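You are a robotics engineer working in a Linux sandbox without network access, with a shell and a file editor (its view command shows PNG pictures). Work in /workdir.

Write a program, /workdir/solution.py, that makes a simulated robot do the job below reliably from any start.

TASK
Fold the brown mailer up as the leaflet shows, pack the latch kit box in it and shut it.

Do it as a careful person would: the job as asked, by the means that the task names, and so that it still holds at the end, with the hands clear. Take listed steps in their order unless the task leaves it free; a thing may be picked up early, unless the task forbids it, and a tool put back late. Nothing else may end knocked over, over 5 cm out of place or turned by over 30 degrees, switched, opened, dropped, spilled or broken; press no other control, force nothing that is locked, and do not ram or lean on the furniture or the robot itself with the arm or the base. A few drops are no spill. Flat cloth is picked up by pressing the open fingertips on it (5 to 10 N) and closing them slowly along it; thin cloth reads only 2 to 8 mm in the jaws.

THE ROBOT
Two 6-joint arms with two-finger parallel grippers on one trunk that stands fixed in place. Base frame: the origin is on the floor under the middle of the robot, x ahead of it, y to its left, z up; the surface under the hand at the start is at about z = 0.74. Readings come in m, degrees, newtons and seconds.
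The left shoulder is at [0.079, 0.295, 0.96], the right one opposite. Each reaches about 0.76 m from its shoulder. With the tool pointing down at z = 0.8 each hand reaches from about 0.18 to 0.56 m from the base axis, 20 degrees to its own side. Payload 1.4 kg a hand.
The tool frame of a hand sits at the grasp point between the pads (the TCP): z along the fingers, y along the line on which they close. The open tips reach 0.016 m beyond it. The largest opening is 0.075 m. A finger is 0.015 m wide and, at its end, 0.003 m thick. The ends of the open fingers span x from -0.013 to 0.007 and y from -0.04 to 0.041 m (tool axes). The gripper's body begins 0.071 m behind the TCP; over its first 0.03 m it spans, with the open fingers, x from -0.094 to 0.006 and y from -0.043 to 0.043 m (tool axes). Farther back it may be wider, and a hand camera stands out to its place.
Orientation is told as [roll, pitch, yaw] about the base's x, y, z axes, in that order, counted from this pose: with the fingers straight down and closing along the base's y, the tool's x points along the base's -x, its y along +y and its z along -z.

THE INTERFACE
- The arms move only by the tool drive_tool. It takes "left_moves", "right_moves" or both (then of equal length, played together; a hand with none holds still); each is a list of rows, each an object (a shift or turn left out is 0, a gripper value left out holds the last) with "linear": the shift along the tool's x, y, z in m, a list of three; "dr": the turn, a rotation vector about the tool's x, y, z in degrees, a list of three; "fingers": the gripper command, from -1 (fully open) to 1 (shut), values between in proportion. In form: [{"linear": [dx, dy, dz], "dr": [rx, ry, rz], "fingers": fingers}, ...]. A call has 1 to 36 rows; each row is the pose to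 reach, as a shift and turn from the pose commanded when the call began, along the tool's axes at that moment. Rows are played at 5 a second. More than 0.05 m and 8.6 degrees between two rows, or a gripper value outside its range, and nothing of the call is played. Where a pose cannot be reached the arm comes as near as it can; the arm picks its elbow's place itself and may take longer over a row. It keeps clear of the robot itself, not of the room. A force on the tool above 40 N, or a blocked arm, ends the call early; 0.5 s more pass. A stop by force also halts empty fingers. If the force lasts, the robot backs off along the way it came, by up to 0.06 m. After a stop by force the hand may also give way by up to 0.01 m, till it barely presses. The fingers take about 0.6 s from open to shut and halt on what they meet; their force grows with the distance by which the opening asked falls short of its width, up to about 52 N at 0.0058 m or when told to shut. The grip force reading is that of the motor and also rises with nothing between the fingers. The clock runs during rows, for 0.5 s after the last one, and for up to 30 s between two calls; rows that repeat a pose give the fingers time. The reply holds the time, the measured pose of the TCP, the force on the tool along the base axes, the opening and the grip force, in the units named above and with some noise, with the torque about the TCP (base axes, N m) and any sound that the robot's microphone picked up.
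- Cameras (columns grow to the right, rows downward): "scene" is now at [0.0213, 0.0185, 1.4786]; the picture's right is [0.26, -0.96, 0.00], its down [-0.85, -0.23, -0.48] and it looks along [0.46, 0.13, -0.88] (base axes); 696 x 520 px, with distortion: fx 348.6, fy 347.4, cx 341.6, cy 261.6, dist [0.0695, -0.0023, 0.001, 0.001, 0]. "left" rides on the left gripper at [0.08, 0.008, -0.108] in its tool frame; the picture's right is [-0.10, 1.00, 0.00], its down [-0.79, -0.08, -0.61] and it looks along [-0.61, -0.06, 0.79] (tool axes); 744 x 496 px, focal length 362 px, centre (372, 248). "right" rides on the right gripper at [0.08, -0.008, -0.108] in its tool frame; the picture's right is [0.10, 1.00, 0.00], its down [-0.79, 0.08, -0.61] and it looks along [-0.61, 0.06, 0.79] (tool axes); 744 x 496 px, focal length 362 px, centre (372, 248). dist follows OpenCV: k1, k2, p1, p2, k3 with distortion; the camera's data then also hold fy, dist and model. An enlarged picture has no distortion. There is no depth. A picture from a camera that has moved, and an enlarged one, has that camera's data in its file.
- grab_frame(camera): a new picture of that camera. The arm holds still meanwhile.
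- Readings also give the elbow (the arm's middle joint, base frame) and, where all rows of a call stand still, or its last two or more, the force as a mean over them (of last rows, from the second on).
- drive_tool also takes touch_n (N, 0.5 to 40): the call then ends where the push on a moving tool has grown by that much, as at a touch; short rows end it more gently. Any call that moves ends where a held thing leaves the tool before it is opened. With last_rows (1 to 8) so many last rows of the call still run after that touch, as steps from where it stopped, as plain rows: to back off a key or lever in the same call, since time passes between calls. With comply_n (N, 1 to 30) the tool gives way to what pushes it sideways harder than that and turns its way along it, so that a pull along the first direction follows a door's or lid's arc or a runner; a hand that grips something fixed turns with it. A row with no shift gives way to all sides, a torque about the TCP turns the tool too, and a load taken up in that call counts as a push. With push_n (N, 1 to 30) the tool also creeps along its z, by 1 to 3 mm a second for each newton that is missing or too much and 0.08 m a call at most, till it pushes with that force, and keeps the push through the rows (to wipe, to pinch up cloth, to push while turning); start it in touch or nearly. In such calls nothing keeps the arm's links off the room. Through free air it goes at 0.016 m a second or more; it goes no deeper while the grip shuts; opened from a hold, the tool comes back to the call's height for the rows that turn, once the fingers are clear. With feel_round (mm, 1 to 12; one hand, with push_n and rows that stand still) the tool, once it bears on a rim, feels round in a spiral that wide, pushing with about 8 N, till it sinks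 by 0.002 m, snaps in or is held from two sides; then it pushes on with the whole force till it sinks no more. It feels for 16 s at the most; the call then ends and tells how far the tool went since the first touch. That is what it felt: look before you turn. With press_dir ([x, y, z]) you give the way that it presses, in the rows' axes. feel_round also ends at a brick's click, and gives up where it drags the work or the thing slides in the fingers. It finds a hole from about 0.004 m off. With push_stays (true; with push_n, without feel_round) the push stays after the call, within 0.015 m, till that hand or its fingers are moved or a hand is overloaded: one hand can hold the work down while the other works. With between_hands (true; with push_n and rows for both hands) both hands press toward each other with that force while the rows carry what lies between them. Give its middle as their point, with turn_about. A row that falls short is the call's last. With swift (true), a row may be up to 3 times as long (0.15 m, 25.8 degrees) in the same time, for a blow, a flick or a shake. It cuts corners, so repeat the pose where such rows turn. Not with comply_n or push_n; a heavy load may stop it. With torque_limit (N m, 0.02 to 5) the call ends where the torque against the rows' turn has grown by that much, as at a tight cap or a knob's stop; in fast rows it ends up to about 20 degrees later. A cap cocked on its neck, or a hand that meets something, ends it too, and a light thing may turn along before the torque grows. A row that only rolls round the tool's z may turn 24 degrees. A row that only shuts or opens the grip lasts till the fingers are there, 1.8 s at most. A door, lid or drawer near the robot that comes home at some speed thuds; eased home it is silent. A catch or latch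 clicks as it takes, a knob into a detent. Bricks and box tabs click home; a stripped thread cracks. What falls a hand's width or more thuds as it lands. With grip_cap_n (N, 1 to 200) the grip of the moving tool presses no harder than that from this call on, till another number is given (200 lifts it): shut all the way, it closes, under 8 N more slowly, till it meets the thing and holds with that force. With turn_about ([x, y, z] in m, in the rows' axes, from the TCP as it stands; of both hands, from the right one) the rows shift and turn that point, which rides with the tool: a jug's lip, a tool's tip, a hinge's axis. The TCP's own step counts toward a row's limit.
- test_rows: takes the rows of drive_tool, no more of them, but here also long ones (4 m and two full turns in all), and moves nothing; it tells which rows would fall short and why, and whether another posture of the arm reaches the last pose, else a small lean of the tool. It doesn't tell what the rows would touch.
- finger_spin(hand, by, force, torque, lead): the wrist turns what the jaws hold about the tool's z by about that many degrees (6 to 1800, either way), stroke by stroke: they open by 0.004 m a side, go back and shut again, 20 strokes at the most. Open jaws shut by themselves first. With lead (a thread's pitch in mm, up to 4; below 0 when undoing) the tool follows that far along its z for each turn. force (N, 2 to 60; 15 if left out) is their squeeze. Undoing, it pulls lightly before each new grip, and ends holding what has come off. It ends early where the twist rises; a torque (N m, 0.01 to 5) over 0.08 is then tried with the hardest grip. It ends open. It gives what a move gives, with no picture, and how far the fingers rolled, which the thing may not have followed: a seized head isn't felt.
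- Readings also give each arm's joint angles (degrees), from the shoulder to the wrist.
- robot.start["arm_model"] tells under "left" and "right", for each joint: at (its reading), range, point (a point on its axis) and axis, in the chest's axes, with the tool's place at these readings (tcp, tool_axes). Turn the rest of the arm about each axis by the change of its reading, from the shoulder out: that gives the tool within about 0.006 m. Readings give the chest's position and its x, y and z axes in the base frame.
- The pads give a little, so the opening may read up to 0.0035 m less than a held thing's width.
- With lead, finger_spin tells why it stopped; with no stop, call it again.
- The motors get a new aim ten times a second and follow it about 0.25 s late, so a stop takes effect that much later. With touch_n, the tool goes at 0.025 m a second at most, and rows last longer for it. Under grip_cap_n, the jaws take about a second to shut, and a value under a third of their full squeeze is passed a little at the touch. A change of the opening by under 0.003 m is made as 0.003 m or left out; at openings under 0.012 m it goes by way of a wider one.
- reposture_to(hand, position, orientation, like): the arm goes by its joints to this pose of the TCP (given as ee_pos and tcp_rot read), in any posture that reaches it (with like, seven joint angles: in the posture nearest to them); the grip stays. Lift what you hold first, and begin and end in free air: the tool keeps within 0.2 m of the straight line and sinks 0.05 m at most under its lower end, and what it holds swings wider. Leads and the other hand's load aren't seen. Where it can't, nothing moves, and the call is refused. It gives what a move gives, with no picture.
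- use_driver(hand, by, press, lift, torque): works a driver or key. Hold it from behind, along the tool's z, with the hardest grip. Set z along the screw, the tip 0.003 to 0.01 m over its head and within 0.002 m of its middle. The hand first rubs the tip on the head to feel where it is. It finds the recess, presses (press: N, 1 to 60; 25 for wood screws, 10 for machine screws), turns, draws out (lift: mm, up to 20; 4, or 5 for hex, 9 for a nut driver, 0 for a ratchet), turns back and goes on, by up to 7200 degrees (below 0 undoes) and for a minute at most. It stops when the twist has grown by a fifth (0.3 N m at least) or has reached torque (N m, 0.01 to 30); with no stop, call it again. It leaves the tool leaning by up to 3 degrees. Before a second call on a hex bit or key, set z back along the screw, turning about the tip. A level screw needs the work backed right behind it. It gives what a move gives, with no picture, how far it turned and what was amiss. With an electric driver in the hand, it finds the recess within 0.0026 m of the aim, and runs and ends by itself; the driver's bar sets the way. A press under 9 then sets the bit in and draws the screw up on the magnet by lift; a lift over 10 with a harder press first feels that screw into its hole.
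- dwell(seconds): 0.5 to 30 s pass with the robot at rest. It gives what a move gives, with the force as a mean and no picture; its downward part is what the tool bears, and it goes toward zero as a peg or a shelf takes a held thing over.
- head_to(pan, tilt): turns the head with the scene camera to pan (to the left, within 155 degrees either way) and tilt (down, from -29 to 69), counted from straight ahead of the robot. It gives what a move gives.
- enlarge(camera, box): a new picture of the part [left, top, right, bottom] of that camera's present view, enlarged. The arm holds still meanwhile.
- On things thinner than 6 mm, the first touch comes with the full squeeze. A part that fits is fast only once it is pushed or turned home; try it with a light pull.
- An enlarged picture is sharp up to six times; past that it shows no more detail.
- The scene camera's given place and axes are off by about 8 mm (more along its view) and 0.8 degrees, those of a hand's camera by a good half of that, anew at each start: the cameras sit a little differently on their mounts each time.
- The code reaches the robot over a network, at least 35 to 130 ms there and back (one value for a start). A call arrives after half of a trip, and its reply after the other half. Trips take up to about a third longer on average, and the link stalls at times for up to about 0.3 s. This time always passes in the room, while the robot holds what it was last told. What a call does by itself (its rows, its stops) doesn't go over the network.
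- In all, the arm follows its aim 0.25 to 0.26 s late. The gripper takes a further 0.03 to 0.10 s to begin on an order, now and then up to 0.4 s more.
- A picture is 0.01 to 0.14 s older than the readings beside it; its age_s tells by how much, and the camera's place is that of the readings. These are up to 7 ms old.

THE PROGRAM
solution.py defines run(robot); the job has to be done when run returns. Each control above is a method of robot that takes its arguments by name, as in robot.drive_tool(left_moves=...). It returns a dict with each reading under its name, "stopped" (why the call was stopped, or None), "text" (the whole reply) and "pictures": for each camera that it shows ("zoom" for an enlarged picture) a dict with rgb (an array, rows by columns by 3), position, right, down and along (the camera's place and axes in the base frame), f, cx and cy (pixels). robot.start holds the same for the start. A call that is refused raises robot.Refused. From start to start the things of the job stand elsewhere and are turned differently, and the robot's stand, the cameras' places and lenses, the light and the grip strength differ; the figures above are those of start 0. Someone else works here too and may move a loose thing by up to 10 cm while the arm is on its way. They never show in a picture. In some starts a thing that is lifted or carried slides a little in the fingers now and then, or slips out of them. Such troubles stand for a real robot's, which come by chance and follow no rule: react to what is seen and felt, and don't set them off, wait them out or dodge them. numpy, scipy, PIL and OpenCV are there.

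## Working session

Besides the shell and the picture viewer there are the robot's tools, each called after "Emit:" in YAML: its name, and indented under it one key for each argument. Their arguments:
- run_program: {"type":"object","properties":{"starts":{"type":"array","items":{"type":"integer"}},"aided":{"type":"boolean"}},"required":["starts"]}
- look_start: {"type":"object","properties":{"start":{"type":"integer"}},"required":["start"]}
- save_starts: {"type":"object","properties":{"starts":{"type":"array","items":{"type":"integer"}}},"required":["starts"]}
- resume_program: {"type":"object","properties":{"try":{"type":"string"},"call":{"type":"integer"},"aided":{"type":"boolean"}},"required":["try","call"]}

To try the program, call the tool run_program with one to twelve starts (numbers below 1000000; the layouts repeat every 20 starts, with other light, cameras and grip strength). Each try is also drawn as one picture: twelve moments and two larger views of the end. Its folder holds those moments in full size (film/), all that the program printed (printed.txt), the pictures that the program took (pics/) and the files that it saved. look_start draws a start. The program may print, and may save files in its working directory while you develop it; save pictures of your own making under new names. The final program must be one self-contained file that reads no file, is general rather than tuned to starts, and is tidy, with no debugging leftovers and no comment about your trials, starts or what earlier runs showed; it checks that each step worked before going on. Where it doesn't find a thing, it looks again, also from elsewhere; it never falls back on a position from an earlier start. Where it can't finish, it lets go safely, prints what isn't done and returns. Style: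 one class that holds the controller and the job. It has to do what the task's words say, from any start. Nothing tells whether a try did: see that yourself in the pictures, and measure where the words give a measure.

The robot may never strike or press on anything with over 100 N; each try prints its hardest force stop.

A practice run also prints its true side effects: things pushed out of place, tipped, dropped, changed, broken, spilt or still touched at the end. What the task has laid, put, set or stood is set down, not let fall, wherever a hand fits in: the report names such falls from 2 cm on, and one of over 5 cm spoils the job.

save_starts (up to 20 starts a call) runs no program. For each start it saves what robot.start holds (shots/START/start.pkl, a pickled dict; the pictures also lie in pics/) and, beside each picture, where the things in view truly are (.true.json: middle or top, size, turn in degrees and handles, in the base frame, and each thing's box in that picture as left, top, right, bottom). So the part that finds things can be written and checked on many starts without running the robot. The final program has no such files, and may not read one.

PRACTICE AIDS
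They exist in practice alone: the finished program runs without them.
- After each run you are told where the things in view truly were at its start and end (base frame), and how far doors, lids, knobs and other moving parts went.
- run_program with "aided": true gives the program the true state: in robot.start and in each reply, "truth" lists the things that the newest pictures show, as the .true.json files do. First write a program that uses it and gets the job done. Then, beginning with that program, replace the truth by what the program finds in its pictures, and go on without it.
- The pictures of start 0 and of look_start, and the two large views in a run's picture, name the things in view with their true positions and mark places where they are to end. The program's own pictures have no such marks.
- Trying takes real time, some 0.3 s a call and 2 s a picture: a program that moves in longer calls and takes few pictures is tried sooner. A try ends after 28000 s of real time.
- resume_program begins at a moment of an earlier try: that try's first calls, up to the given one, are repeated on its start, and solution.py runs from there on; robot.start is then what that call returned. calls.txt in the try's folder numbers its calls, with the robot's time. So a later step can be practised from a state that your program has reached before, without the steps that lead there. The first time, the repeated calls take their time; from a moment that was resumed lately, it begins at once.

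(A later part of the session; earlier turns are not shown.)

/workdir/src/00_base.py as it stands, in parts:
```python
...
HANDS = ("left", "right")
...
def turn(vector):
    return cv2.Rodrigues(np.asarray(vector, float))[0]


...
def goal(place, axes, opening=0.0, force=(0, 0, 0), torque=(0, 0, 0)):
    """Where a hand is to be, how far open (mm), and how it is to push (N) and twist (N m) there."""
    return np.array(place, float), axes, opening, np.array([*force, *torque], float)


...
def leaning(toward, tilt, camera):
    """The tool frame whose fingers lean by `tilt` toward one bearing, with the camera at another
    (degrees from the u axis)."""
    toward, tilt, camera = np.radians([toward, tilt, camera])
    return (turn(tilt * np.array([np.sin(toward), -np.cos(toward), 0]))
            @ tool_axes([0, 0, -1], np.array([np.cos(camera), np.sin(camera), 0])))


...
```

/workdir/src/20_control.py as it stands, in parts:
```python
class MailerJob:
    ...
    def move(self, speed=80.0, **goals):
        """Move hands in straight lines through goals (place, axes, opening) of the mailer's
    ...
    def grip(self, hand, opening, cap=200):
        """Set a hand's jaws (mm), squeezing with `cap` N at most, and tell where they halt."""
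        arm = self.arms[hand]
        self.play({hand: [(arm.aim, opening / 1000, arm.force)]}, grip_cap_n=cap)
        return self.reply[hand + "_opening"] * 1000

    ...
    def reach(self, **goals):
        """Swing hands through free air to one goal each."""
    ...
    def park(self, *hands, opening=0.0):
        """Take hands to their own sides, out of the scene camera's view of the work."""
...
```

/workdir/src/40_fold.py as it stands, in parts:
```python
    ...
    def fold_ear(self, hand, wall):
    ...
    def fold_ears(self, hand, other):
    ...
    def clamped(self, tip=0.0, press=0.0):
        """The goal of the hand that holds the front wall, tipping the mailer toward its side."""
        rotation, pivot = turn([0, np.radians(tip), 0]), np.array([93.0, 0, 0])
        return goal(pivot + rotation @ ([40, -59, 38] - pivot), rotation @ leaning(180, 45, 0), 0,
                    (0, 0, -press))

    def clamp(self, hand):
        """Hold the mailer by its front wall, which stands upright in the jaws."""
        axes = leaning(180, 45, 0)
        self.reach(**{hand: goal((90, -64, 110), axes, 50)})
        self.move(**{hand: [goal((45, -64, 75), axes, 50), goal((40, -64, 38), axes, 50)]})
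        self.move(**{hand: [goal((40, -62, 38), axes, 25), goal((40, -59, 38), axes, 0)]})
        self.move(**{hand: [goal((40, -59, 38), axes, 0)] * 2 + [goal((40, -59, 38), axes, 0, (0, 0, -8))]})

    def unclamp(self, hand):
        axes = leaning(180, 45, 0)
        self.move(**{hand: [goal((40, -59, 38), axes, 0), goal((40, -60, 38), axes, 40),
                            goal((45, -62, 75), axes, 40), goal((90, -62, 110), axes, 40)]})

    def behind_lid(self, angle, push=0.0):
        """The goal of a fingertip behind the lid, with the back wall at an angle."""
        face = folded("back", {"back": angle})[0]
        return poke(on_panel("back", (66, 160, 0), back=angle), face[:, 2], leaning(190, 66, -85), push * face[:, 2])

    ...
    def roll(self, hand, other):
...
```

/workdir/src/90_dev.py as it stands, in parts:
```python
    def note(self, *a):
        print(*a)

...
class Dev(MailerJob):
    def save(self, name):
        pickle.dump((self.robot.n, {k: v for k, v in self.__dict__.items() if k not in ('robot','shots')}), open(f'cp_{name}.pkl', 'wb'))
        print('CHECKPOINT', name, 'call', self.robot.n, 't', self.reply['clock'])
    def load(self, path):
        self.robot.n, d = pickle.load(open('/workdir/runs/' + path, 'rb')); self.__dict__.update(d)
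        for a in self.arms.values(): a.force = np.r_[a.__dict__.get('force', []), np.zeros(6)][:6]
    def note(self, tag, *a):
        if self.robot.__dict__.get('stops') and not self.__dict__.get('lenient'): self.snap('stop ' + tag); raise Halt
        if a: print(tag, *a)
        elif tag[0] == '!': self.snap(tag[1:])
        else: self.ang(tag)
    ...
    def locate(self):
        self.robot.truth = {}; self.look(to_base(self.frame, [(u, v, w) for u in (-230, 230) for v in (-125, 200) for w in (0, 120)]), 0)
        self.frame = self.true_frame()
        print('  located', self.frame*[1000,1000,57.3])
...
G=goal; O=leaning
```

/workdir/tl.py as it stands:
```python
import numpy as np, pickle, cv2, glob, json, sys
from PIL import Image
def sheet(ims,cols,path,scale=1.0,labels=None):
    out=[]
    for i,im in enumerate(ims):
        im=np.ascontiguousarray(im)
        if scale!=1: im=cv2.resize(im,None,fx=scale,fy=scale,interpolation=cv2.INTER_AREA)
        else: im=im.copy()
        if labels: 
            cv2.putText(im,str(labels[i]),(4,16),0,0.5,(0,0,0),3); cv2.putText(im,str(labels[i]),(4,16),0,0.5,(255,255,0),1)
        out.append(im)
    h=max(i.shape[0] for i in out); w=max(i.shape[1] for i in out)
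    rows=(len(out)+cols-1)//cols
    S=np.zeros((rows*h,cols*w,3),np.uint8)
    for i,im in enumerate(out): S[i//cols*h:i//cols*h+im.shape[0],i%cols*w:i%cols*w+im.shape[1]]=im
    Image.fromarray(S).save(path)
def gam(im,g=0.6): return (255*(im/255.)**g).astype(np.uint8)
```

```bash
cd /workdir; cat src/40_fold.py src/90_dev.py; cat exp/r2.py exp/e1.py exp/r1.py exp/prep.py; cat mk.sh
```

```text
    # ---- Folding ----

    def hold(self, hand, u, v, force, opening):
        """Pin the card to the table with two fingertips, so that it cannot turn either."""
        axes = leaning(180, 45, 0)
        self.move(150, **{hand: [goal((u + 30, v, 100), axes, opening), goal((u, v, 12), axes, opening)]})
        self.move(30, **{hand: [goal((u, v, 3.5), axes, opening),
                                goal((u, v, 3.5), axes, opening, (0, 0, -force))]})
        self.held = (u, v, opening)

    def release(self, hand):
        axes, (u, v, opening) = leaning(180, 45, 0), self.held
        self.move(40, **{hand: [goal((u, v, 3.5), axes, opening), goal((u, v, 15), axes, opening)]})
        self.move(150, **{hand: [goal((u + 30, v, 100), axes, opening)]})

    def prise(self, hand, panel, edge, camera, lean, times, behind=9.0):
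        """Crease a flat panel with one hand, so that it keeps a gap: one fingertip pins the card
        behind the crease, the other pad squeezes the panel's edge and is swung up."""
        _, crease, direction = HINGES[panel]
        hinge = np.array([*direction, 0.0])
        outward = cross(np.array([0, 0, 1.0]), hinge)
        span = min((np.array([*edge, 0]) - [*crease, 0]) @ outward + behind, 70.5)
        pin = np.array([*edge, CARD]) - span * outward

        def at(angle, press, gap, rise=0.0, share=1.0):
            end = on_panel(panel, (*edge, 0), **{panel: angle}) + max(gap, 0) * outward
            axes = tool_axes(cross(end - pin, hinge), hinge * camera) @ turn([0, -np.radians(lean), 0])
            middle = (pin + end) / 2
            twist = cross(pin - middle, np.array([0, 0, -press / 1000])) * share
            return goal(middle - axes[:, 2] + [0, 0, rise], axes, span + gap, (0, 0, -press),
                        twist + 0.1 * min(angle / 13, 1) * hinge)

        self.reach(**{hand: at(0, 0, 4.5, 80)})
        for _ in range(times):
            self.move(150, **{hand: [at(0, 0, 4.5, 40), at(0, 0, 4.5, 8)]})
            self.move(20, **{hand: [at(0, 0, 4.5), at(0, 20, 4.5, share=0.3)]})
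            self.note(f"grip {self.grip(hand, span - 12, 12):.1f} of {span}")
            self.move(**{hand: [at(0, 22, -12, share=0.6)]
                         + [at(angle, 22, -12) for angle in range(6, 37, 6)]})
            self.note(f"prise {self.reply[hand + '_opening'] * 1000:.1f}")
            place, axes = at(36, 0, 4.5)[:2]
            self.grip(hand, span + 4.5)
            self.move(60, **{hand: [at(36, 6, 4.5), goal(place, axes, 75),
                                    goal(place + [0, 0, 40], axes, 75)]})

    def sweep(self, hand, path, angles, limit=2.0):
        """Push a panel round its crease. `path` gives the hand's goal and the panel's axes at
        an angle; the push is adapted to how far the soft wrist stays behind."""
        extra = np.zeros(3)
        for first, last in zip(angles, angles[1:]):
            goals = []
            for angle in np.linspace(first, last, 3)[1:]:
                target, axes = path(angle)
                goals.append(goal(*target[:3], target[3][:3] + axes @ extra))
            self.move(50, **{hand: goals})
            extra = np.clip(extra + 0.1 * axes.T @ (target[0] - self.where(hand)), -limit, limit)
            self.note(f"{last} {axes.T @ (target[0] - self.where(hand))}")

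    def raise_front(self, hand, other):
        axes = turn([np.radians(12), 0, 0]) @ leaning(180, 15, 0)

        def at(angle, push=1.0):
            slope = np.radians(max(78, angle))
            face = folded("front", {"front": angle})[0]
            place = (on_panel("front", (65, -121.8, 0), front=angle)
                     + 12 * np.array([0, np.cos(slope), -np.sin(slope)]))
            force = push * face @ [0, np.interp(angle, (20, 70), (3.5, 0)), 3.5]
            return pad(place, axes, 40, force, facing=-1), face

        self.prise(hand, "front", (55, -121.8), -1, 0, 2)
        self.locate()
        start = at(20)[0][0]
        self.move(150, **{hand: [goal(start + [0, -8, 50], axes, 40)]})
        self.reach(**{other: goal((70, 36, 100), leaning(180, 45, 0))})
        self.hold(other, 40, 34, 17, 36)
        self.move(**{hand: [goal(start + [0, -8, 0], axes, 40)]})
        self.move(20, **{hand: [goal(start, axes, 40, (0, 3, 0))]})
        self.note("in")
        self.sweep(hand, at, [20, 30, 45, 60, 75, 90, 105, 120, 130, 138, 144])
        self.reply = self.robot.dwell(seconds=15)
        self.note("!over")
        self.move(60, **{hand: [at(b, (b - 70) / 70)[0] for b in range(120, 69, -10)]})
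        self.move(**{hand: [goal(at(70)[0][0] + [0, -5, 60], axes, 40)]})
        self.release(other)
        self.note("!front")

    def raise_back(self, hand, other):
        def at(angle, push=1.0):
            angles = {"back": angle, "lid": 6 * push}
            face = folded("lid", angles)[0]
            axes = leaning(172, np.interp(angle, (10, 20, 75, 120), (74, 78, 78, 66)), -95)
            return poke(on_panel("lid", (72, 194, 0), **angles), face[:, 2], axes, 1.8 * push * face[:, 2]), face

        def low(u, w, tilt=60, force=(0, 0, 0)):
            return poke(np.array([u, 194, w]), np.zeros(3), leaning(172, tilt, -95), force)

        self.prise(hand, "wing", (135.5, 184), 1, 25, 2)
        self.locate()
        self.move(150, **{hand: [low(160, 60)]})
        self.reach(**{other: goal((55, 0, 100), leaning(180, 45, 0), 40)})
        self.hold(other, 25, 0, 15, 40)
        self.move(**{hand: [low(146, 6)]})
        self.move(25, **{hand: [low(123, 4.5), low(105, 10, 64, (-1, 0, 1))]})
        self.note("in")
        self.move(25, **{hand: [low(88, 18, 69, (-1.5, 0, 1.5)), at(10)[0]]})
        self.note("!in")
        self.sweep(hand, at, [10, 20, 30, 45, 60, 75])
        self.note("!up")
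        self.move(60, **{hand: [at(b, (b - 30) / 45)[0] for b in range(66, 29, -9)]})
        self.release(other)
        self.hold(other, 165, 0, 20, 70)
        self.note("!held")
        self.move(60, **{hand: [at(b, (b - 30) / 45)[0] for b in range(39, 76, 9)]})
        self.sweep(hand, at, [75, 90, 105, 120, 130, 138, 144])
        self.reply = self.robot.dwell(seconds=15)
        self.note("!over")
        self.move(80, **{hand: [at(b, (b - 75) / 65)[0] for b in range(135, 74, -10)]})
        place, axes = at(75, 0)[0][:2]
        self.move(**{hand: [goal(place + [100, 5, 10], axes)]})
        self.release(other)
        self.note("!back")

    def fold_ear(self, hand, wall):
        ear = wall + "_ear"
        v, first, last = {"back": (77, (190, 58, -80), (135, 55, -120)),
                          "front": (-77, (175, 62, -90), (160, 55, -110))}[wall]

        def at(angle, push=1.0):
            angles = {wall: 82 + 6 * push * np.cos(np.radians(angle)), ear: angle}
            face = folded(ear, angles)[0]
            axes = leaning(*(np.array(first) + np.subtract(last, first) * max(angle, 0) / 142))
            place = on_panel(ear, (130, v, 0), **angles)
            return poke(place, face[:, 2], axes, 1.5 * push * face[:, 2]), face

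        place, axes = at(-12, 0)[0][:2]
        self.move(150, **{hand: [goal(place + [60, 0, 50], axes), goal(place + [25, 0, 5], axes)]})
        self.move(**{hand: [goal(place, axes)]})
        self.sweep(hand, at, [-12, 15, 45, 75, 100, 120, 135, 144], 1.5)
        self.reply = self.robot.dwell(seconds=15)
        self.note("!" + ear)
        self.move(80, **{hand: [at(b, max(b - 80, 0) / 60)[0] for b in range(130, 59, -10)]})
        place, axes = at(60, 0)[0][:2]
        self.move(150, **{hand: [goal(place + [45, 0, 30], axes)]})

    def fold_ears(self, hand, other):
        self.reach(**{other: goal((195, 0, 100), leaning(180, 45, 0), 70),
                      hand: goal((200, 60, 90), leaning(190, 58, -80))})
        self.hold(other, 165, 0, 20, 70)
        for wall in "back", "front":
            self.fold_ear(hand, wall)
        self.release(other)
        self.note("!ears")

    def clamped(self, tip=0.0, press=0.0):
        """The goal of the hand that holds the front wall, tipping the mailer toward its side."""
        rotation, pivot = turn([0, np.radians(tip), 0]), np.array([93.0, 0, 0])
        return goal(pivot + rotation @ ([40, -59, 38] - pivot), rotation @ leaning(180, 45, 0), 0,
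                    (0, 0, -press))

    def clamp(self, hand):
        """Hold the mailer by its front wall, which stands upright in the jaws."""
        axes = leaning(180, 45, 0)
        self.reach(**{hand: goal((90, -64, 110), axes, 50)})
        self.move(**{hand: [goal((45, -64, 75), axes, 50), goal((40, -64, 38), axes, 50)]})
        self.move(**{hand: [goal((40, -62, 38), axes, 25), goal((40, -59, 38), axes, 0)]})
        self.move(**{hand: [goal((40, -59, 38), axes, 0)] * 2 + [goal((40, -59, 38), axes, 0, (0, 0, -8))]})

    def unclamp(self, hand):
        axes = leaning(180, 45, 0)
        self.move(**{hand: [goal((40, -59, 38), axes, 0), goal((40, -60, 38), axes, 40),
                            goal((45, -62, 75), axes, 40), goal((90, -62, 110), axes, 40)]})

    def behind_lid(self, angle, push=0.0):
        """The goal of a fingertip behind the lid, with the back wall at an angle."""
        face = folded("back", {"back": angle})[0]
        return poke(on_panel("back", (66, 160, 0), back=angle), face[:, 2], leaning(190, 66, -85), push * face[:, 2])

    def right_back(self, hand):
        place, axes = self.behind_lid(62)[:2]
        aside = goal(place + [100, 0, 0], leaning(175, 55, -90))
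        self.reach(**{hand: aside})
        self.move(150, **{hand: [goal(place, axes)]})
        self.move(40, **{hand: [self.behind_lid(a, 0.5) for a in (72, 82, 92)]})
        self.note("pushed")
        self.move(30, **{hand: [self.behind_lid(a) for a in (82, 72)]})
        self.move(150, **{hand: [goal(place, axes), aside]})
        self.note("left")

    def roll(self, hand, other):
        # The slope of the inner wall; the creases outer and top; the fingertip's distance from the
        # inner crease; the hand's bearing, tilt and camera; its opening; the push.
        course = np.array([
            (16, 10, 3, 46, 165, 62, -95, 0, 0.5), (55, 45, 5, 44, 165, 60, -95, 0, 1.1),
            (100, 88, 6, 42, 140, 45, -90, 0, 1.3), (120, 91, 15, 42, 130, 41, -90, 30, 2.3),
            (150, 90, 44, 40, 120, 38, -90, 62, 2.3), (180, 90, 65, 38, 115, 37, -90, 62, 2.8),
            (220, 90, 80, 35, 105, 35, -90, 44, 3.0), (245, 90, 85, 32, 95, 33, -90, 26, 2.0), (270, 90, 90, 30, 90, 33, -90, 10, 0.0)])

        def at(slope):
            outer, top, far, *lean, opening, push = (np.interp(slope, course[:, 0], column)
                                                     for column in course.T[1:])
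            angles = {"outer": outer, "top": top, "inner": slope - outer - top}
            face = folded("inner", angles)[0]
            return pad(on_panel("inner", (163.1 + far, -5, -2 * (slope < 200)), **angles), leaning(*lean),
                       opening, push * face[:, 2], facing=-1), face

        axes = at(16)[0][1]
        self.reach(**{hand: goal((260, -5, 70), axes)})
        self.move(**{hand: [goal((245, -5, 9), axes)], other: [self.clamped(7)]})
        self.note("!tipped")
        self.move(50, **{hand: [goal((210, -5, 9), axes), goal((207, -5, 25), axes)]})
        self.move(50, **{hand: [at(22)[0], at(26)[0]], other: [self.clamped(0), self.clamped(0, 8)]})
        self.note("!under")
        self.sweep(hand, at, [26, 55, 85, 110, 120], 1.0)
        self.sweep(hand, at, [120, 135, 150, 165, 180], 1.0)
        self.sweep(hand, at, [180, 200, 220], 1.0)
        self.sweep(hand, at, [220, 245, 270], 1.0)
        place, axes = at(270)[0][:2]
        self.move(**{hand: [goal(place, axes, 0)] * 4})
        self.note(f"!squeezed {self.reply[hand + '_opening']}")
        self.save("squeezed")
        self.move(**{hand: [goal(place, axes, 40), goal(place + [0, -20, 70], axes, 40)]})
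        self.note("!rolled")
    def note(self, *a):
        print(*a)

import pickle, os, time, glob
from PIL import Image
np.set_printoptions(precision=1, suppress=True, linewidth=200)
SHORT={'front wall':'F','back wall':'B','lid':'lid','tuck flap':'tuck','left front ear':'eLF','right front ear':'eRF','left back ear':'eLB','right back ear':'eRB','left outer wall':'oL','right outer wall':'oR','left wall top':'tL','right wall top':'tR','left inner wall':'iL','right inner wall':'iR','left lid wing':'wL','right lid wing':'wR'}
class Halt(Exception): pass
class Counting:
    def __init__(s, robot, n=0): s.r, s.n, s.start, s.Refused, s.truth = robot, n, robot.start, robot.Refused, {}
    def __getattr__(s, k):
        f = getattr(s.r, k)
        def g(**kw):
            s.n += 1
            r = f(**kw)
            for t in r.get('truth', []) or []: s.truth[t['name']] = t
            if r.get('stopped'): print('   STOPPED call', s.n, r['stopped'][:90], [l for l in r['text'].split('\n') if 'stop' in l and 'stopped in' not in l]); s.stops = s.__dict__.get('stops', 0) + 1
            for key in r:
                if any(w in key for w in ('sound', 'short', 'heard', 'micro', 'clear', 'reach')): print('   call', s.n, key, ':', str(r[key])[:200])
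            return r
        return g
class Dev(MailerJob):
    def save(self, name):
        pickle.dump((self.robot.n, {k: v for k, v in self.__dict__.items() if k not in ('robot','shots')}), open(f'cp_{name}.pkl', 'wb'))
        print('CHECKPOINT', name, 'call', self.robot.n, 't', self.reply['clock'])
    def load(self, path):
        self.robot.n, d = pickle.load(open('/workdir/runs/' + path, 'rb')); self.__dict__.update(d)
        for a in self.arms.values(): a.force = np.r_[a.__dict__.get('force', []), np.zeros(6)][:6]
    def note(self, tag, *a):
        if self.robot.__dict__.get('stops') and not self.__dict__.get('lenient'): self.snap('stop ' + tag); raise Halt
        if a: print(tag, *a)
        elif tag[0] == '!': self.snap(tag[1:])
        else: self.ang(tag)
    def true_frame(self):
        a = self.angles(); P = []; Q = []
        for n, t in self.robot.truth.items():
            k = SHORT.get(n[13:])
            if k is None: continue
            s = 'L' if 'L' in k else 'R'; A = dict(front=a.get('F'), back=a.get('B'), lid=a.get('lid'), tuck=a.get('tuck'), front_ear=a.get(f'e{s}F'), back_ear=a.get(f'e{s}B'), outer=a.get('o' + s), top=a.get('t' + s), inner=a.get('i' + s), wing=a.get('w' + s))
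            p, c = {'F': ('front', (0, -90.5)), 'B': ('back', (0, 90.5)), 'lid': ('lid', (0, 179)), 'tuck': ('tuck', (0, 265)), 'eF': ('front_ear', (116.5, -89)), 'eB': ('back_ear', (116.5, 89)), 'o': ('outer', (125, 0)), 't': ('top', (160.1, 0)), 'i': ('inner', (194.1, 0)), 'w': ('wing', (105.5, 177.5))}[k.replace('L', '').replace('R', '')]
            x = p
            while x and A[x] is not None: x = HINGES[x][0]
            if x or p in ('lid', 'tuck', 'wing'): continue
            P.append(on_panel(p, (*c, 1.4), **{k: v or 0 for k, v in A.items()}) * [-1 if s == 'L' else 1, 1, 1]); Q.append(t['centre'])
        P.append((0, 0, 1.4)); Q.append(self.robot.truth['brown mailer']['centre'])
        return least_squares(lambda x: (to_base(x, P) - Q)[:, :2].ravel() * 1000, self.frame).x + [-.0018, .0062, -.0044]
    def locate(self):
        self.robot.truth = {}; self.look(to_base(self.frame, [(u, v, w) for u in (-230, 230) for v in (-125, 200) for w in (0, 120)]), 0)
        self.frame = self.true_frame()
        print('  located', self.frame*[1000,1000,57.3])
    def changed(self, h):
        L = self.__dict__.setdefault('_last', {}); p = np.r_[self.where(h), self.reply[h + '_ft_force']]
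        if h in L and np.abs(L[h] - p).max() < 3: return False
        L[h] = p; return True
    def angles(self):
        return {SHORT.get(n[13:], n[13:]): t['now'] for n, t in self.robot.truth.items() if 'now' in t}
    def snap(self, tag, box=None, cam=None):
        self.robot.truth = {}
        if cam: pic = self.robot.grab_frame(camera=cam)['pictures'][cam]
        else:
            box = box or ((-230, 230), (-125, 200), (0, 120))
            pic = self.look(to_base(self.frame, [(u, v, w) for u in box[0] for v in box[1] for w in box[2]]), 0)
        self.__dict__.setdefault('shots', []).append((tag, pic, self.frame.copy(), dict(self.robot.truth), {h: (self.joints(h), self.arms[h].opening) for h in HANDS}))
        pickle.dump(self.shots, open('shots.pkl', 'wb'))
        self.ang(tag, True)
        return pic
    def ang(self, tag, full=False):
        old = self.__dict__.setdefault('_old', {})
        m = self.robot.truth.get('brown mailer'); a = self.angles(); f = m and self.true_frame()
        print(f'[{tag}]', ' '.join(f'{k}={a[k]:.{int(abs(a[k])<10)}f}' for k in sorted(a) if (abs(a[k]) > 1.5 if full else abs(a[k] - old.get(k, 0)) > 1) and not old.update({k: a[k]})), '|', m and '%.0f %.0f y%.1f' % (*to_frame(self.frame, [*f[:2], 0])[:2], np.degrees(f[2] - self.frame[2])) + (' UP%.0f t%.0f' % ((m['centre'][2] - .7415) * 1000, m['tilt']) if m['tilt'] > .9 else ''),
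              '|', *['%s:%.0f %.0f %.0f F(%.0f %.0f %.0f)' % (h[0], *self.where(h), *(np.array(self.reply[h + "_ft_force"]) @ turn([0,0,self.frame[2]])*[SIDE[h],1,1])) for h in HANDS if self.where(h)[2] < 190 and self.changed(h)])
def run(robot):
    if 'scene' in robot.start.get('pictures', {}) and 'arm_model' in robot.start: job = Dev(Counting(robot))
    else: job = Dev.__new__(Dev); job.robot = Counting(robot)
    try: experiment(job)
    except Halt: pass
G=goal; O=leaning
def experiment(j):
    j.load('047_start0/cp_clamp.pkl'); j.lenient=True
    j.frame=j.frame+[.038,0,0]; j.move(40,right=[j.clamped()]); j.unclamp('right'); j.park('right'); j.locate(); j.note('moved')
    for tilt,v,w,right in ((33,5,20,0),(33,5,20,1),(45,10,20,0)):
        if right: j.right_back('left')
        ax=O(90,tilt,-90); P=np.array([92,v,w]); up=-ax[:,2]
        j.reach(left=G(P+up*80+[0,0,20],ax,40))
        j.move(left=[G(P+up*50,ax,40),G(P,ax,40)]); j.move(left=[G(P-[2,0,0],ax,14)]); j.note('in')
        j.note(f"cap {j.grip('left',0,6):.1f}")
        for f,d in ((6,4),(10,8),(14,12)):
            j.move(20,left=[G(P-[2,0,d],ax,0,(0,0,-f))]*2); j.note(f'down {f}')
        j.note(f"!cap {j.grip('left',0,200):.1f}")
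        j.move(left=[G(P-[2,0,10],ax,0)]); j.grip('left',40); j.move(left=[G(P+up*80+[0,0,20],ax,40)]); j.locate(); j.note('off')
def experiment(j):
    j.load('044_start0/cp_back.pkl')
    j.fold_ears('right','left')
    j.locate()
    j.fold_ears('left','right')
    j.park(*HANDS); j.locate()
    j.save('ears')
def experiment(j):
    j.load('047_start0/cp_clamp.pkl')
    j.right_back('left')
    j.roll('left','right')
def experiment(j):
    j.park(*HANDS, opening=75)
    j.find_blank()
    for h in HANDS:
        j.calibrate(h); j.park(h)
    j.clear_kit(); j.square_up()
    j.park(*HANDS, opening=75)
    j.find_blank(); print(j.frame*[1000,1000,57.3])
    for h in HANDS:
        j.calibrate(h); j.park(h)
    j.save('sq')
    j.snap('flat')
#!/bin/bash
# build a development solution.py: mk.sh exp/<file>.py
cd /workdir; cat src/[0-8]*.py src/90_dev.py $1 > solution.py; python3 -c "import ast;ast.parse(open('solution.py').read())"
```

```bash
cd /workdir; cat geo.py; cat show.py; cat src/05_kit.py; ls runs | tail -8; ls start0/pics; cat shots/0/*.true.json 2>/dev/null | head -0; ls shots/0 shots/0/pics
```

```text
"""offline geometry helpers: rough hand shapes, mailer panels, clearance"""
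from tl import *
import glob
exec(''.join(open(f).read() for f in sorted(glob.glob('src/[0-8]*.py'))))
np.set_printoptions(precision=1, suppress=True, linewidth=200)
START=pickle.load(open('shots/12/start.pkl','rb'))
def links(arm,q):
    R,s=np.eye(3),np.zeros(3); out=[]
    for i in range(6):
        p=R@arm.points[i]+s; R=R@turn(arm.axes[i]*(q[i]-arm.at[i])); s=p-R@arm.points[i]; out.append((R,s))
    return out
from scipy.spatial import ConvexHull
def box(x,y,z): return np.array([(a,b,c) for a in x for b in y for c in z],float)
def cyl(a,b,r,n=10):
    a,b=np.array(a,float),np.array(b,float); d=unit(b-a); e=unit(np.cross(d,[.3,.5,.8])); f=np.cross(d,e)
    return np.array([p+r*(e*np.cos(t)+f*np.sin(t)) for p in (a,b) for t in np.arange(n)*2*np.pi/n])
def shapes(hand,op):
    """(name, link index, convex vertices in tool mm at j5=90,j6=0)"""
    S=[]
    for s in (1,-1):
        h=op/2
        S.append(('tip',5,np.vstack([box((-4,7),(s*h,s*(h+3)),(15,)),box((-15,7),(s*h,s*(h+7)),(-10,))])))
        S.append(('finger',5,np.vstack([box((-15,7),(s*h,s*(h+7)),(-10,)),box((-80,7),(s*h,s*(h+28)),(-62,-71))])))
    cy=8 if hand=='left' else -8
    S+=[('body',5,box((-94,6),(-43,43),(-71,-101))),('motor',5,cyl((-44,0,-101),(-44,0,-140),31)),
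        ('stalk',5,cyl((-14,0,-115),(80,cy,-115),7,6)),('camera',5,box((68,98),(cy-13,cy+13),(-102,-130))),
        ('l5',4,box((-80,-12),(-30,30),(-135,-195))),('l4',3,box((-140,-80),(-31,31),(-135,-200))),('l4b',3,np.vstack([box((-110,-80),(-31,31),(-190,)),cyl((-44,-35,-240),(-44,35,-240),35)])),
        ('fore',2,np.vstack([cyl((-44,-38,-240),(-44,38,-240),35),cyl((0,-32,-296),(0,32,-296),30),cyl((202,-45,-296),(202,45,-296),40)]))]
    return S
ARMS={h:read_arm(START,h) for h in HANDS}
for h,a in ARMS.items():
    a.q0=solve_joints(a,np.array([.4,-.3*SIDE[h],.9]),TOOL_DOWN,a.at,as_read=True)[0]; a.L0=links(a,a.q0); a.tcp0,a.T0=chain(a,a.q0)[:2]
def placed(hand,q,op):
    a=ARMS[hand]; L=links(a,q); out=[]
    for n,i,V in shapes(hand,op):
        W=a.tcp0+V@a.T0.T/1000; (R0,s0),(R,s)=a.L0[i],L[i]
        out.append((n,(W-s0)@R0@R.T+s))
    return out
def draw(im,pic,parts,col):
    for n,W in parts:
        px=project(pic,W); cv2.polylines(im,[cv2.convexHull(np.clip(px,-5e3,5e3).astype(np.int32))],True,col,1,cv2.LINE_AA)
import mujoco
PANELS={'front':[(-90,-59),(-90,-121.8),(90,-121.8),(90,-59)],'back':[(-90,59),(-90,121.9),(90,121.9),(90,59)],
 'lid':[(-82.2,121.9),(-82.2,236.5),(82.2,236.5),(82.2,121.9)],'tuck':[(-77.3,236.5),(-77.3,275),(-60,293.5),(60,293.5),(77.3,275),(77.3,236.5)],
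 'front_ear':[(90,-62),(90,-120.3),(119,-118.3),(144,-104.5),(144,-66),(140,-62)],'back_ear':[(90,62),(90,120.3),(119,118.3),(144,104.5),(144,66),(140,62)],
 'outer':[(93.2,-60.6),(156.3,-60.6),(156.3,60.6),(93.2,60.6)],'top':[(156.3,-56.5),(163.1,-56.5),(163.1,56.5),(156.3,56.5)],'inner':[(163.1,-56.5),(223.5,-53.5),(223.5,53.5),(163.1,56.5)],
 'wing':[(82,124),(91,125.5),(100,131),(109,139),(118,149),(127,160),(135.5,173),(135.5,212),(82.2,230.5)]}
def gjk(A,B):
    """distance of two convex vertex sets (Frank-Wolfe on the difference), 0 if touching"""
    from scipy.optimize import nnls
    S=[A[0]-B[0]]; v=S[0]
    for _ in range(25):
        w=A[(A@v).argmin()]-B[(B@v).argmax()]
        if v@v-v@w<1e-7*1+1e-3*(v@v): break
        S.append(w); M=np.array(S).T
        l=nnls(np.vstack([M,np.ones(len(S))*10]),np.array([0,0,0,10.]))[0]; l/=l.sum(); v=M@l; S=[s for s,x in zip(S,l) if x>1e-9]
        if v@v<1e-8: return 0.
    return float(np.sqrt(v@v))
def nearest(P,Q,cap=.06):
    best=(cap,'-')
    for n,A in P:
        lo,hi=A.min(0),A.max(0)
        for m,B in Q:
            if np.linalg.norm(np.maximum(0,np.maximum(lo-B.max(0),B.min(0)-hi)))<best[0]:
                d=gjk(A,B)
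                if d<best[0]: best=(d,n+'/'+m)
    return best
def mailer(frame,left,right):
    out=[]
    for s,ang in ((-1,left),(1,right)):
        for n,o in PANELS.items():
            if s<0 and n in('front','back','lid','tuck'): continue
            R,t=folded(n,ang); V=np.vstack([lifted(o,0),lifted(o,CARD)])@R.T+t
            out.append(('LR'[s>0]+n,to_base(frame,V*[s,1,1])))
    return out
ROBOT=[('plate',box((-.2,.168),(-.4,.4),(.6,.838)))]+[('foot',cyl((.06,y,.84),(.06,y,1.0),.05)) for y in(.3,-.3)]
def check(x=.37,y=.03,angles={},left_angles=None,skip=('tip',),**goals):
    j=MailerJob.__new__(MailerJob); j.frame=np.array([x,y,-np.pi/2]); P={}; txt=''
    M=mailer(j.frame,{**angles,**(left_angles or {})},angles)
    for h,g in goals.items():
        a=ARMS[h]; q,miss=solve_joints(a,*j.in_base(h,g)[:2],a.at); P[h]=placed(h,q,g[2])
        z=min((W[:,2].min()-TABLE,n) for n,W in P[h] if n not in('tip','finger')); r=nearest(P[h],ROBOT); m=nearest([p for p in P[h] if p[0] not in skip],[p for p in M if p[1][:,2].max()>TABLE+.004])
        txt+=f"{h[0]} {np.degrees(q).round(0).astype(int)}"+(f" MISS{miss*1000:.0f}" if miss>.001 else '')+f" z {z[0]*1000:.0f}:{z[1]} rob {r[0]*1000:.0f}:{r[1]} card {m[0]*1000:.0f}:{m[1]} | "
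    if len(P)==2: d=nearest(P['left'],P['right'],.15); txt+=f"hands {d[0]*1000:.0f}:{d[1]}"
    return txt
G=goal;O=leaning

def score(h,g,angles,left_angles=None,other=None,x=.36,y=.03,skip=('tip',),ignore=()):
    """least margins: (miss, joint margin deg, table, robot, card, hands), names"""
    j=MailerJob.__new__(MailerJob); j.frame=np.array([x,y,-np.pi/2]); a=ARMS[h]
    q,miss=solve_joints(a,*j.in_base(h,g)[:2],a.at)
    if miss>.001: return None
    P=placed(h,q,g[2]); z=min(W[:,2].min()-TABLE for n,W in P if n not in('tip','finger'))
    if z<.004: return None
    M=[p for p in mailer(j.frame,{**angles,**(left_angles or {})},angles) if p[1][:,2].max()>TABLE+.004 and p[0] not in ignore]
    r=nearest(P,ROBOT,.03); m=nearest([p for p in P if p[0] not in skip],M,.03); d=nearest(P,other,.04) if other else (.04,'')
    return np.array([np.degrees(np.minimum(q-a.limits[:,0],a.limits[:,1]-q).min()),z*1000,r[0]*1000,m[0]*1000,d[0]*1000]),m[1]
def parts(h,g,x=.36,y=.03):
    j=MailerJob.__new__(MailerJob); j.frame=np.array([x,y,-np.pi/2]); a=ARMS[h]
    return placed(h,solve_joints(a,*j.in_base(h,g)[:2],a.at)[0],g[2])
def scan(hands,steps,cands,top=12,cap=(15,20,20,12,25),**kw):
    """steps(cand) -> list of (goal, angles, left_angles); rank by the worst capped margin"""
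    from multiprocessing import Pool
    global _job
    def _job(c):
        worst=np.full(5,99.); name=''
        for h in hands:
            for g,A,B,*o in steps(c):
                if h=='left' and B is not None: A,B=({**A,**B},A)
                s=score(h,g,A,B,other=o[0].get(h) if o else None,**kw)
                if s is None: return None
                if s[0][3]<worst[3]: name=s[1]
                worst=np.minimum(worst,s[0])
                if worst.min()<=0: return None
        m=np.minimum(worst/cap,1); return m.min()+.1*m.mean(),c,worst,name
    with Pool() as p: R=[r for r in p.map(_call,cands,chunksize=4) if r]
    R.sort(key=lambda r:-r[0]); print(len(R),'of',len(cands),' margins: joint table robot card hands')
    for r in R[:top]: print(r[1],r[2].round(0),r[3])
def _call(c): return _job(c)
import itertools
from tl import *
import os
if os.path.exists('v/a.png'): os.remove('v/a.png')
run=sorted(glob.glob('runs/*'))[-1] if len(sys.argv)<2 or sys.argv[1]=='-' else 'runs/'+sys.argv[1]
S=pickle.load(open(run+'/shots.pkl','rb'))
if len(sys.argv)>2: S=eval('[S[i] for i in np.r_[%s]]'%sys.argv[2])
n=len(S); cols=2 if n<=4 else 3 if n<=9 else 4
sheet([gam(s[1]['rgb'],.75) for s in S],cols,'v/a.png',{2:.9,3:.7,4:.55}[cols],[s[0] for s in S]); print(run,n)
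def kit_corners(frame):
    return to_base(frame, [(u * KIT[0] / 2, v * KIT[1] / 2, w * KIT[2])
                           for u in (-1, 1) for v in (-1, 1) for w in (0, 1)])


def fit_kit(picture, near=(0.42, -0.15)):
    """The frame of the blue patch whose outline is that of the kit box, or None."""
    rgb = cv2.GaussianBlur(picture["rgb"].astype(np.float32), (0, 0), 0.8)
    tint = (rgb[..., 2] - rgb[..., 0]) / (rgb.sum(2) + 30)
    blue = (tint > np.percentile(tint, 70) + 0.08).astype(np.uint8)
    scale = picture["f"] / 750
    blue = cv2.morphologyEx(blue, cv2.MORPH_CLOSE, np.ones((int(16 * scale) | 1,) * 2, np.uint8))
    bearings = np.radians(np.arange(0, 360, 10))
    bearings = np.array([np.cos(bearings), np.sin(bearings)])
    best = (2.5 * scale, None)
    for outline in cv2.findContours(blue, cv2.RETR_EXTERNAL, cv2.CHAIN_APPROX_SIMPLE)[0]:
        if not 2000 < cv2.contourArea(cv2.convexHull(outline)) / scale ** 2 < 20000:
            continue
        extent = (outline[:, 0] @ bearings).max(0)
        for yaw in np.radians([0, 45, 90, 135]):
            fit = least_squares(
                lambda x: (project(picture, kit_corners(x)) @ bearings).max(0) - extent - 0.5,
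                [*near, yaw], x_scale=[0.01, 0.01, 0.2], max_nfev=25)
            best = min(best, (np.sqrt(np.mean(fit.fun ** 2)), fit.x), key=lambda b: b[0])
    return best[1]


051_start0
052_start0
053_start0
054_start0
055_start0
056_start0
057_start0
058_start0
000_left.json
000_left.png
000_right.json
000_right.png
000_scene.json
000_scene.png
shots/0:
pics
start.pkl

shots/0/pics:
000_left.json
000_left.png
000_left.true.json
000_right.json
000_right.png
000_right.true.json
000_scene.json
000_scene.png
000_scene.true.json
```

View /workdir/start0/pics/000_scene.png

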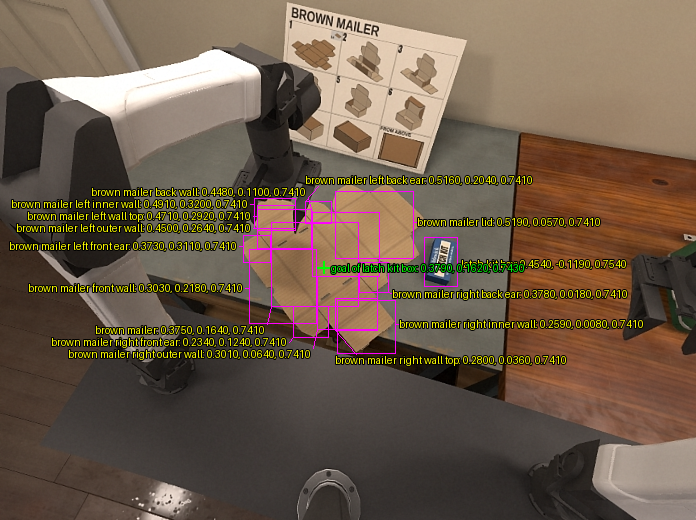

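```bash
cd /workdir; python3 - <<'E'
import re
s=open('src/40_fold.py').read()
s=s.replace('''    def fold_ear(self, hand, wall):''','''    def fold_ear(self, hand, wall, stand, give=0.0):''')
s=s.replace('''{wall: 82 + 6 * push * np.cos(np.radians(angle)), ear: angle}''','''{wall: stand + give * push * np.cos(np.radians(angle)), ear: angle}''')
a=s.index('    def fold_ears('); b=s.index('    def clamped(')
s=s[:a]+s[b:]
a=s.index('    def behind_lid(')
s=s[:a]+'''    def by_ears(self, tip=0.0, press=0.0):
        """The goal of the hand that holds a pair of ears, tipping the mailer toward its side."""
        rotation, pivot = turn([0, np.radians(tip), 0]), np.array([93.0, 0, 0])
        return goal(pivot + rotation @ ([90, 0, 6] - pivot), rotation @ leaning(90, 33, -90), 0,
                    (0, 0, -press))

    def take_ears(self, hand):
        """Pinch the ends of both ears and draw them down, which sets both walls upright."""
        axes, place = leaning(90, 33, -90), np.array([90.0, 5, 20])
        self.reach(**{hand: goal(place - 80 * axes[:, 2] + [2, 0, 20], axes, 40)})
        self.move(**{hand: [goal(place - 50 * axes[:, 2] + [2, 0, 0], axes, 40),
                            goal(place + [2, 0, 0], axes, 40), goal(place, axes, 14)]})
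        self.grip(hand, 0, 6)
        self.move(20, **{hand: [goal(place - [0, 0, 4], axes, 0, (0, 0, -6)),
                                goal(place - [0, 0, 12], axes, 0, (0, 0, -12))]})
        self.note(f"ears {self.grip(hand, 0):.1f}")

    def leave_ears(self, hand):
        place, axes = self.by_ears()[:2]
        self.move(**{hand: [self.by_ears()]})
        self.grip(hand, 40)
        self.move(150, **{hand: [goal(place - 90 * axes[:, 2] + [0, 0, 20], axes, 40)]})

'''+s[a:]
s=s.replace('def roll(self, hand, other):','def roll(self, hand, other, holding):').replace('other: [self.clamped(7)]','other: [holding(7)]').replace('[self.clamped(0), self.clamped(0, 8)]','[holding(0), holding(0, 8)]')
s=s.replace('''        self.save("squeezed")\n''','')
open('src/40_fold.py','w').write(s)
E
cat > exp/e1.py <<'E'
def experiment(j):
    j.load('044_start0/cp_back.pkl')
    j.clamp('left')
    j.frame=np.array([.40,.03,-np.pi/2]); j.move(40,left=[j.clamped(),j.clamped(0,8)]); j.note('!carried')
    j.reach(right=G((200,60,90),O(190,58,-80)))
    j.fold_ear('right','back',80,6); j.fold_ear('right','front',90)
    j.unclamp('left'); j.park(*HANDS); j.locate(); j.note('!two')
    j.take_ears('right'); j.note('!taken')
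    j.move(right=[j.by_ears(0,8)])
    j.reach(left=G((200,60,90),O(190,58,-80)))
    j.fold_ear('left','back',88); j.fold_ear('left','front',88)
    j.park('left'); j.note('!four')
    j.save('ears')
E
./mk.sh exp/e1.py
```

```text
(no output)
```

Emit:
resume_program:
  try: "044_start0"
  call: 197
  aided: true

```text
start 0: the program ran to its end; ended at 424 s after 43 calls; force stops 0; side effects: none; picture: runs/059_start0/film.png
truly, at the start (base frame, m): brown mailer middle [0.375, 0.164, 0.741], turned -127.0 degrees; latch kit box middle [0.454, -0.119, 0.754], turned -2.0 degrees; brown mailer inside top [0.379, 0.162, 0.743], turned -127.0 degrees; brown mailer front wall middle [0.303, 0.218, 0.741], turned to 0.0 degrees (shut 90.0, open 0.0); brown mailer left front ear middle [0.373, 0.311, 0.741], turned to -0.0 degrees (shut 90.0, open 0.0); brown mailer left outer wall middle [0.45, 0.264, 0.741], turned to -0.0 degrees (shut 90.0, open 0.0); brown mailer right front ear middle [0.234, 0.124, 0.741], turned to -0.0 degrees (shut 90.0, open 0.0); brown mailer right outer wall middle [0.301, 0.064, 0.741], turned to -0.0 degrees (shut 90.0, open 0.0); brown mailer back wall middle [0.448, 0.11, 0.741], turned to -0.0 degrees (shut 90.0, open 0.0); brown mailer left wall top middle [0.471, 0.292, 0.741], turned to 0.0 degrees (shut 90.0, open 0.0); brown mailer left back ear middle [0.516, 0.204, 0.741], turned to 0.0 degrees (shut 90.0, open 0.0); brown mailer right wall top middle [0.28, 0.036, 0.741], turned to 0.0 degrees (shut 90.0, open 0.0); brown mailer left inner wall middle [0.491, 0.32, 0.741], turned to 0.0 degrees (shut 90.0, open 0.0); brown mailer right back ear middle [0.378, 0.018, 0.741], turned to 0.0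 degrees (shut 90.0, open 0.0); brown mailer right inner wall middle [0.259, 0.008, 0.741], turned to 0.0 degrees (shut 90.0, open 0.0); brown mailer lid middle [0.519, 0.057, 0.741], turned to -0.0 degrees (shut 90.0, open 0.0)
truly, at the end (base frame, m): brown mailer middle [0.397, 0.026, 0.741], turned -88.0 degrees; latch kit box middle [0.552, -0.224, 0.754], turned 61.0 degrees; brown mailer inside top [0.401, 0.026, 0.743], turned -88.0 degrees; brown mailer right outer wall middle [0.4, -0.099, 0.742], turned to 0.0 degrees (shut 90.0, open 0.0); brown mailer right back ear middle [0.439, -0.067, 0.776], turned to 81.2 degrees (shut 90.0, open 0.0); brown mailer right front ear middle [0.337, -0.092, 0.771], turned to -0.3 degrees (shut 90.0, open 0.0); brown mailer right wall top middle [0.401, -0.134, 0.742], turned to -0.3 degrees (shut 90.0, open 0.0); brown mailer right inner wall middle [0.402, -0.168, 0.742], turned to 0.6 degrees (shut 90.0, open 0.0); brown mailer front wall middle [0.334, 0.024, 0.772], turned to 82.4 degrees (shut 90.0, open 0.0); brown mailer back wall middle [0.462, 0.028, 0.773], turned to 79.0 degrees (shut 90.0, open 0.0); brown mailer right lid wing middle [0.481, -0.077, 0.861], turned to 0.2 degrees (shut 90.0, open 0.0); brown mailer lid middle [0.478, 0.028, 0.86], turned to 0.6 degrees (shut 90.0, open 0.0); brown mailer left front ear middle [0.33, 0.141, 0.771], turned to -0.7 degrees (shut 90.0, open 0.0); brown mailer left outer wall middle [0.394, 0.151, 0.742], turned to 0.1 degrees (shut 90.0, open 0.0); brown mailer left back ear middle [0.459, 0.144, 0.771], turned to -1.1 degrees (shut 90.0, open 0.0); brown mailer tuck flap middle [0.493, 0.029, 0.944], turned to 0.2 degrees (shut 90.0, open 0.0)
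truly, parts that move: brown mailer front wall turns from 90 (shut) to 0 (open) degrees: 0 at the start, 0 to 92.2 on the way, 82.4 at the end; brown mailer left front ear turns from 90 (shut) to 0 (open) degrees: -0 at the start, -0.8 to -0 on the way, -0.7 at the end; brown mailer left outer wall turns from 90 (shut) to 0 (open) degrees: -0 at the start, -0 to 0.1 on the way, 0.1 at the end; brown mailer right front ear turns from 90 (shut) to 0 (open) degrees: -0 at the start, -0.8 to -0 on the way, -0.3 at the end; brown mailer right outer wall turns from 90 (shut) to 0 (open) degrees: -0 at the start, -0 to 0.2 on the way, 0 at the end; brown mailer back wall turns from 90 (shut) to 0 (open) degrees: -0 at the start, -0 to 81.2 on the way, 79 at the end; brown mailer left wall top turns from 90 (shut) to 0 (open) degrees: 0 at the start, 0 to 0.2 on the way, 0.1 at the end; brown mailer left back ear turns from 90 (shut) to 0 (open) degrees: 0 at the start, -1.2 to 0 on the way, -1.1 at the end
[carried] B=78 F=92 wL=21 | -0 -10 y-0.3 | l:42 -68 35 F(-2 -2 9)
[15 [-0.8  2.7 -7. ]] eLB=-1.2 eRB=12 | -0 -10 y-0.2 | r:131 45 18 F(-0 3 -1)
[45 [-1.4  1.7  3.2]] eRB=29 | -0 -10 y-0.4 | r:127 33 20 F(2 3 -1)
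[75 [1.6 1.2 2.7]] eRB=63 | -0 -10 y-0.3 | r:107 21 23 F(1 2 -2)
[100 [ 0.8 -1.   2.2]] eRB=97 | -0 -10 y-0.2 | r:88 18 27 F(2 1 -1)
[120 [ 0.9 -0.7  1.9]] B=73 eRB=122 | -0 -10 y-0.3 | r:73 23 27 F(1 1 -1)
[135 [ 2.  -2.5  0.8]] B=64 eRB=138 | -0 -10 y-0.2 | r:64 30 28 F(0 -0 0)
[144 [ 1.1 -2.5  0.3]] B=63 eRB=149 | -1 -10 y-0.2 | r:58 34 27 F(1 -2 1)
[back_ear] B=63 F=92 eRB=149 | -1 -10 y-0.2 |
[15 [ -7.8  -3.9 -10.3]] eRB=89 | -2 -9 y-0.1 | r:136 -49 16 F(-0 -0 -0)
[45 [ 1.   1.5 -0.4]]  | -2 -9 y-0.1 | r:121 -41 21 F(0 -1 0)
[75 [ 2.3  0.8 -0.5]]  | -2 -9 y-0.1 | r:102 -29 21 F(1 1 1)
[100 [ 7.1 -2.3  0.4]]  | -2 -9 y-0.1 | r:89 -31 18 F(0 1 -2)
[120 [ 0.6 -0.5 -0.7]]  | -2 -9 y-0.1 | r:75 -27 19 F(1 1 0)
[135 [ 0.9  0.2 -2.2]]  | -2 -9 y-0.1 | r:65 -33 20 F(1 0 -1)
[144 [ 1.3 -0.4 -0.4]]  | -2 -9 y-0.1 | r:62 -36 20 F(-0 1 -2)
[front_ear] B=63 F=92 eRB=89 | -2 -9 y-0.1 |
  located [392.9  32.2 -90. ]
[two] wL=21 | 0 0 y-0.0 |
   STOPPED call 238 stopped in row 6 (right hand): the held thing left the tool; the commanded pose is now the []
[stop ears 0.0] B=79 F=82 eRB=81 | -0 2 y1.3 | r:95 -5 4 F(-0 0 0)
```

```bash
cd /workdir; cat > exp/e1.py <<'E'
def experiment(j):
    j.load('044_start0/cp_back.pkl')
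    j.clamp('left')
    j.frame=np.array([.408,.03,-np.pi/2]); j.move(40,left=[j.clamped()]); j.locate(); j.move(left=[j.clamped(0,8)]); j.note('!carried')
    j.reach(right=G((200,60,90),O(190,58,-80)))
    j.fold_ear('right','back',80,6); j.fold_ear('right','front',90)
    j.unclamp('left'); j.park(*HANDS); j.locate(); j.note('!two')
    j.take_ears('right'); j.note('!taken')
    j.move(right=[j.by_ears(0,8)])
    j.reach(left=G((200,60,90),O(190,58,-80)))
    j.fold_ear('left','back',88); j.fold_ear('left','front',88)
    j.park('left'); j.note('!four')
    j.save('ears')
E
sed -i 's/            self.note(f"{last} {axes.T @ (target\[0\] - self.where(hand))}")/            if last == angles[-1] or getattr(self, "verbose", 0): self.note(f"{last} {axes.T @ (target[0] - self.where(hand))}")/' src/40_fold.py; ./mk.sh exp/e1.py
```

```text
(no output)
```

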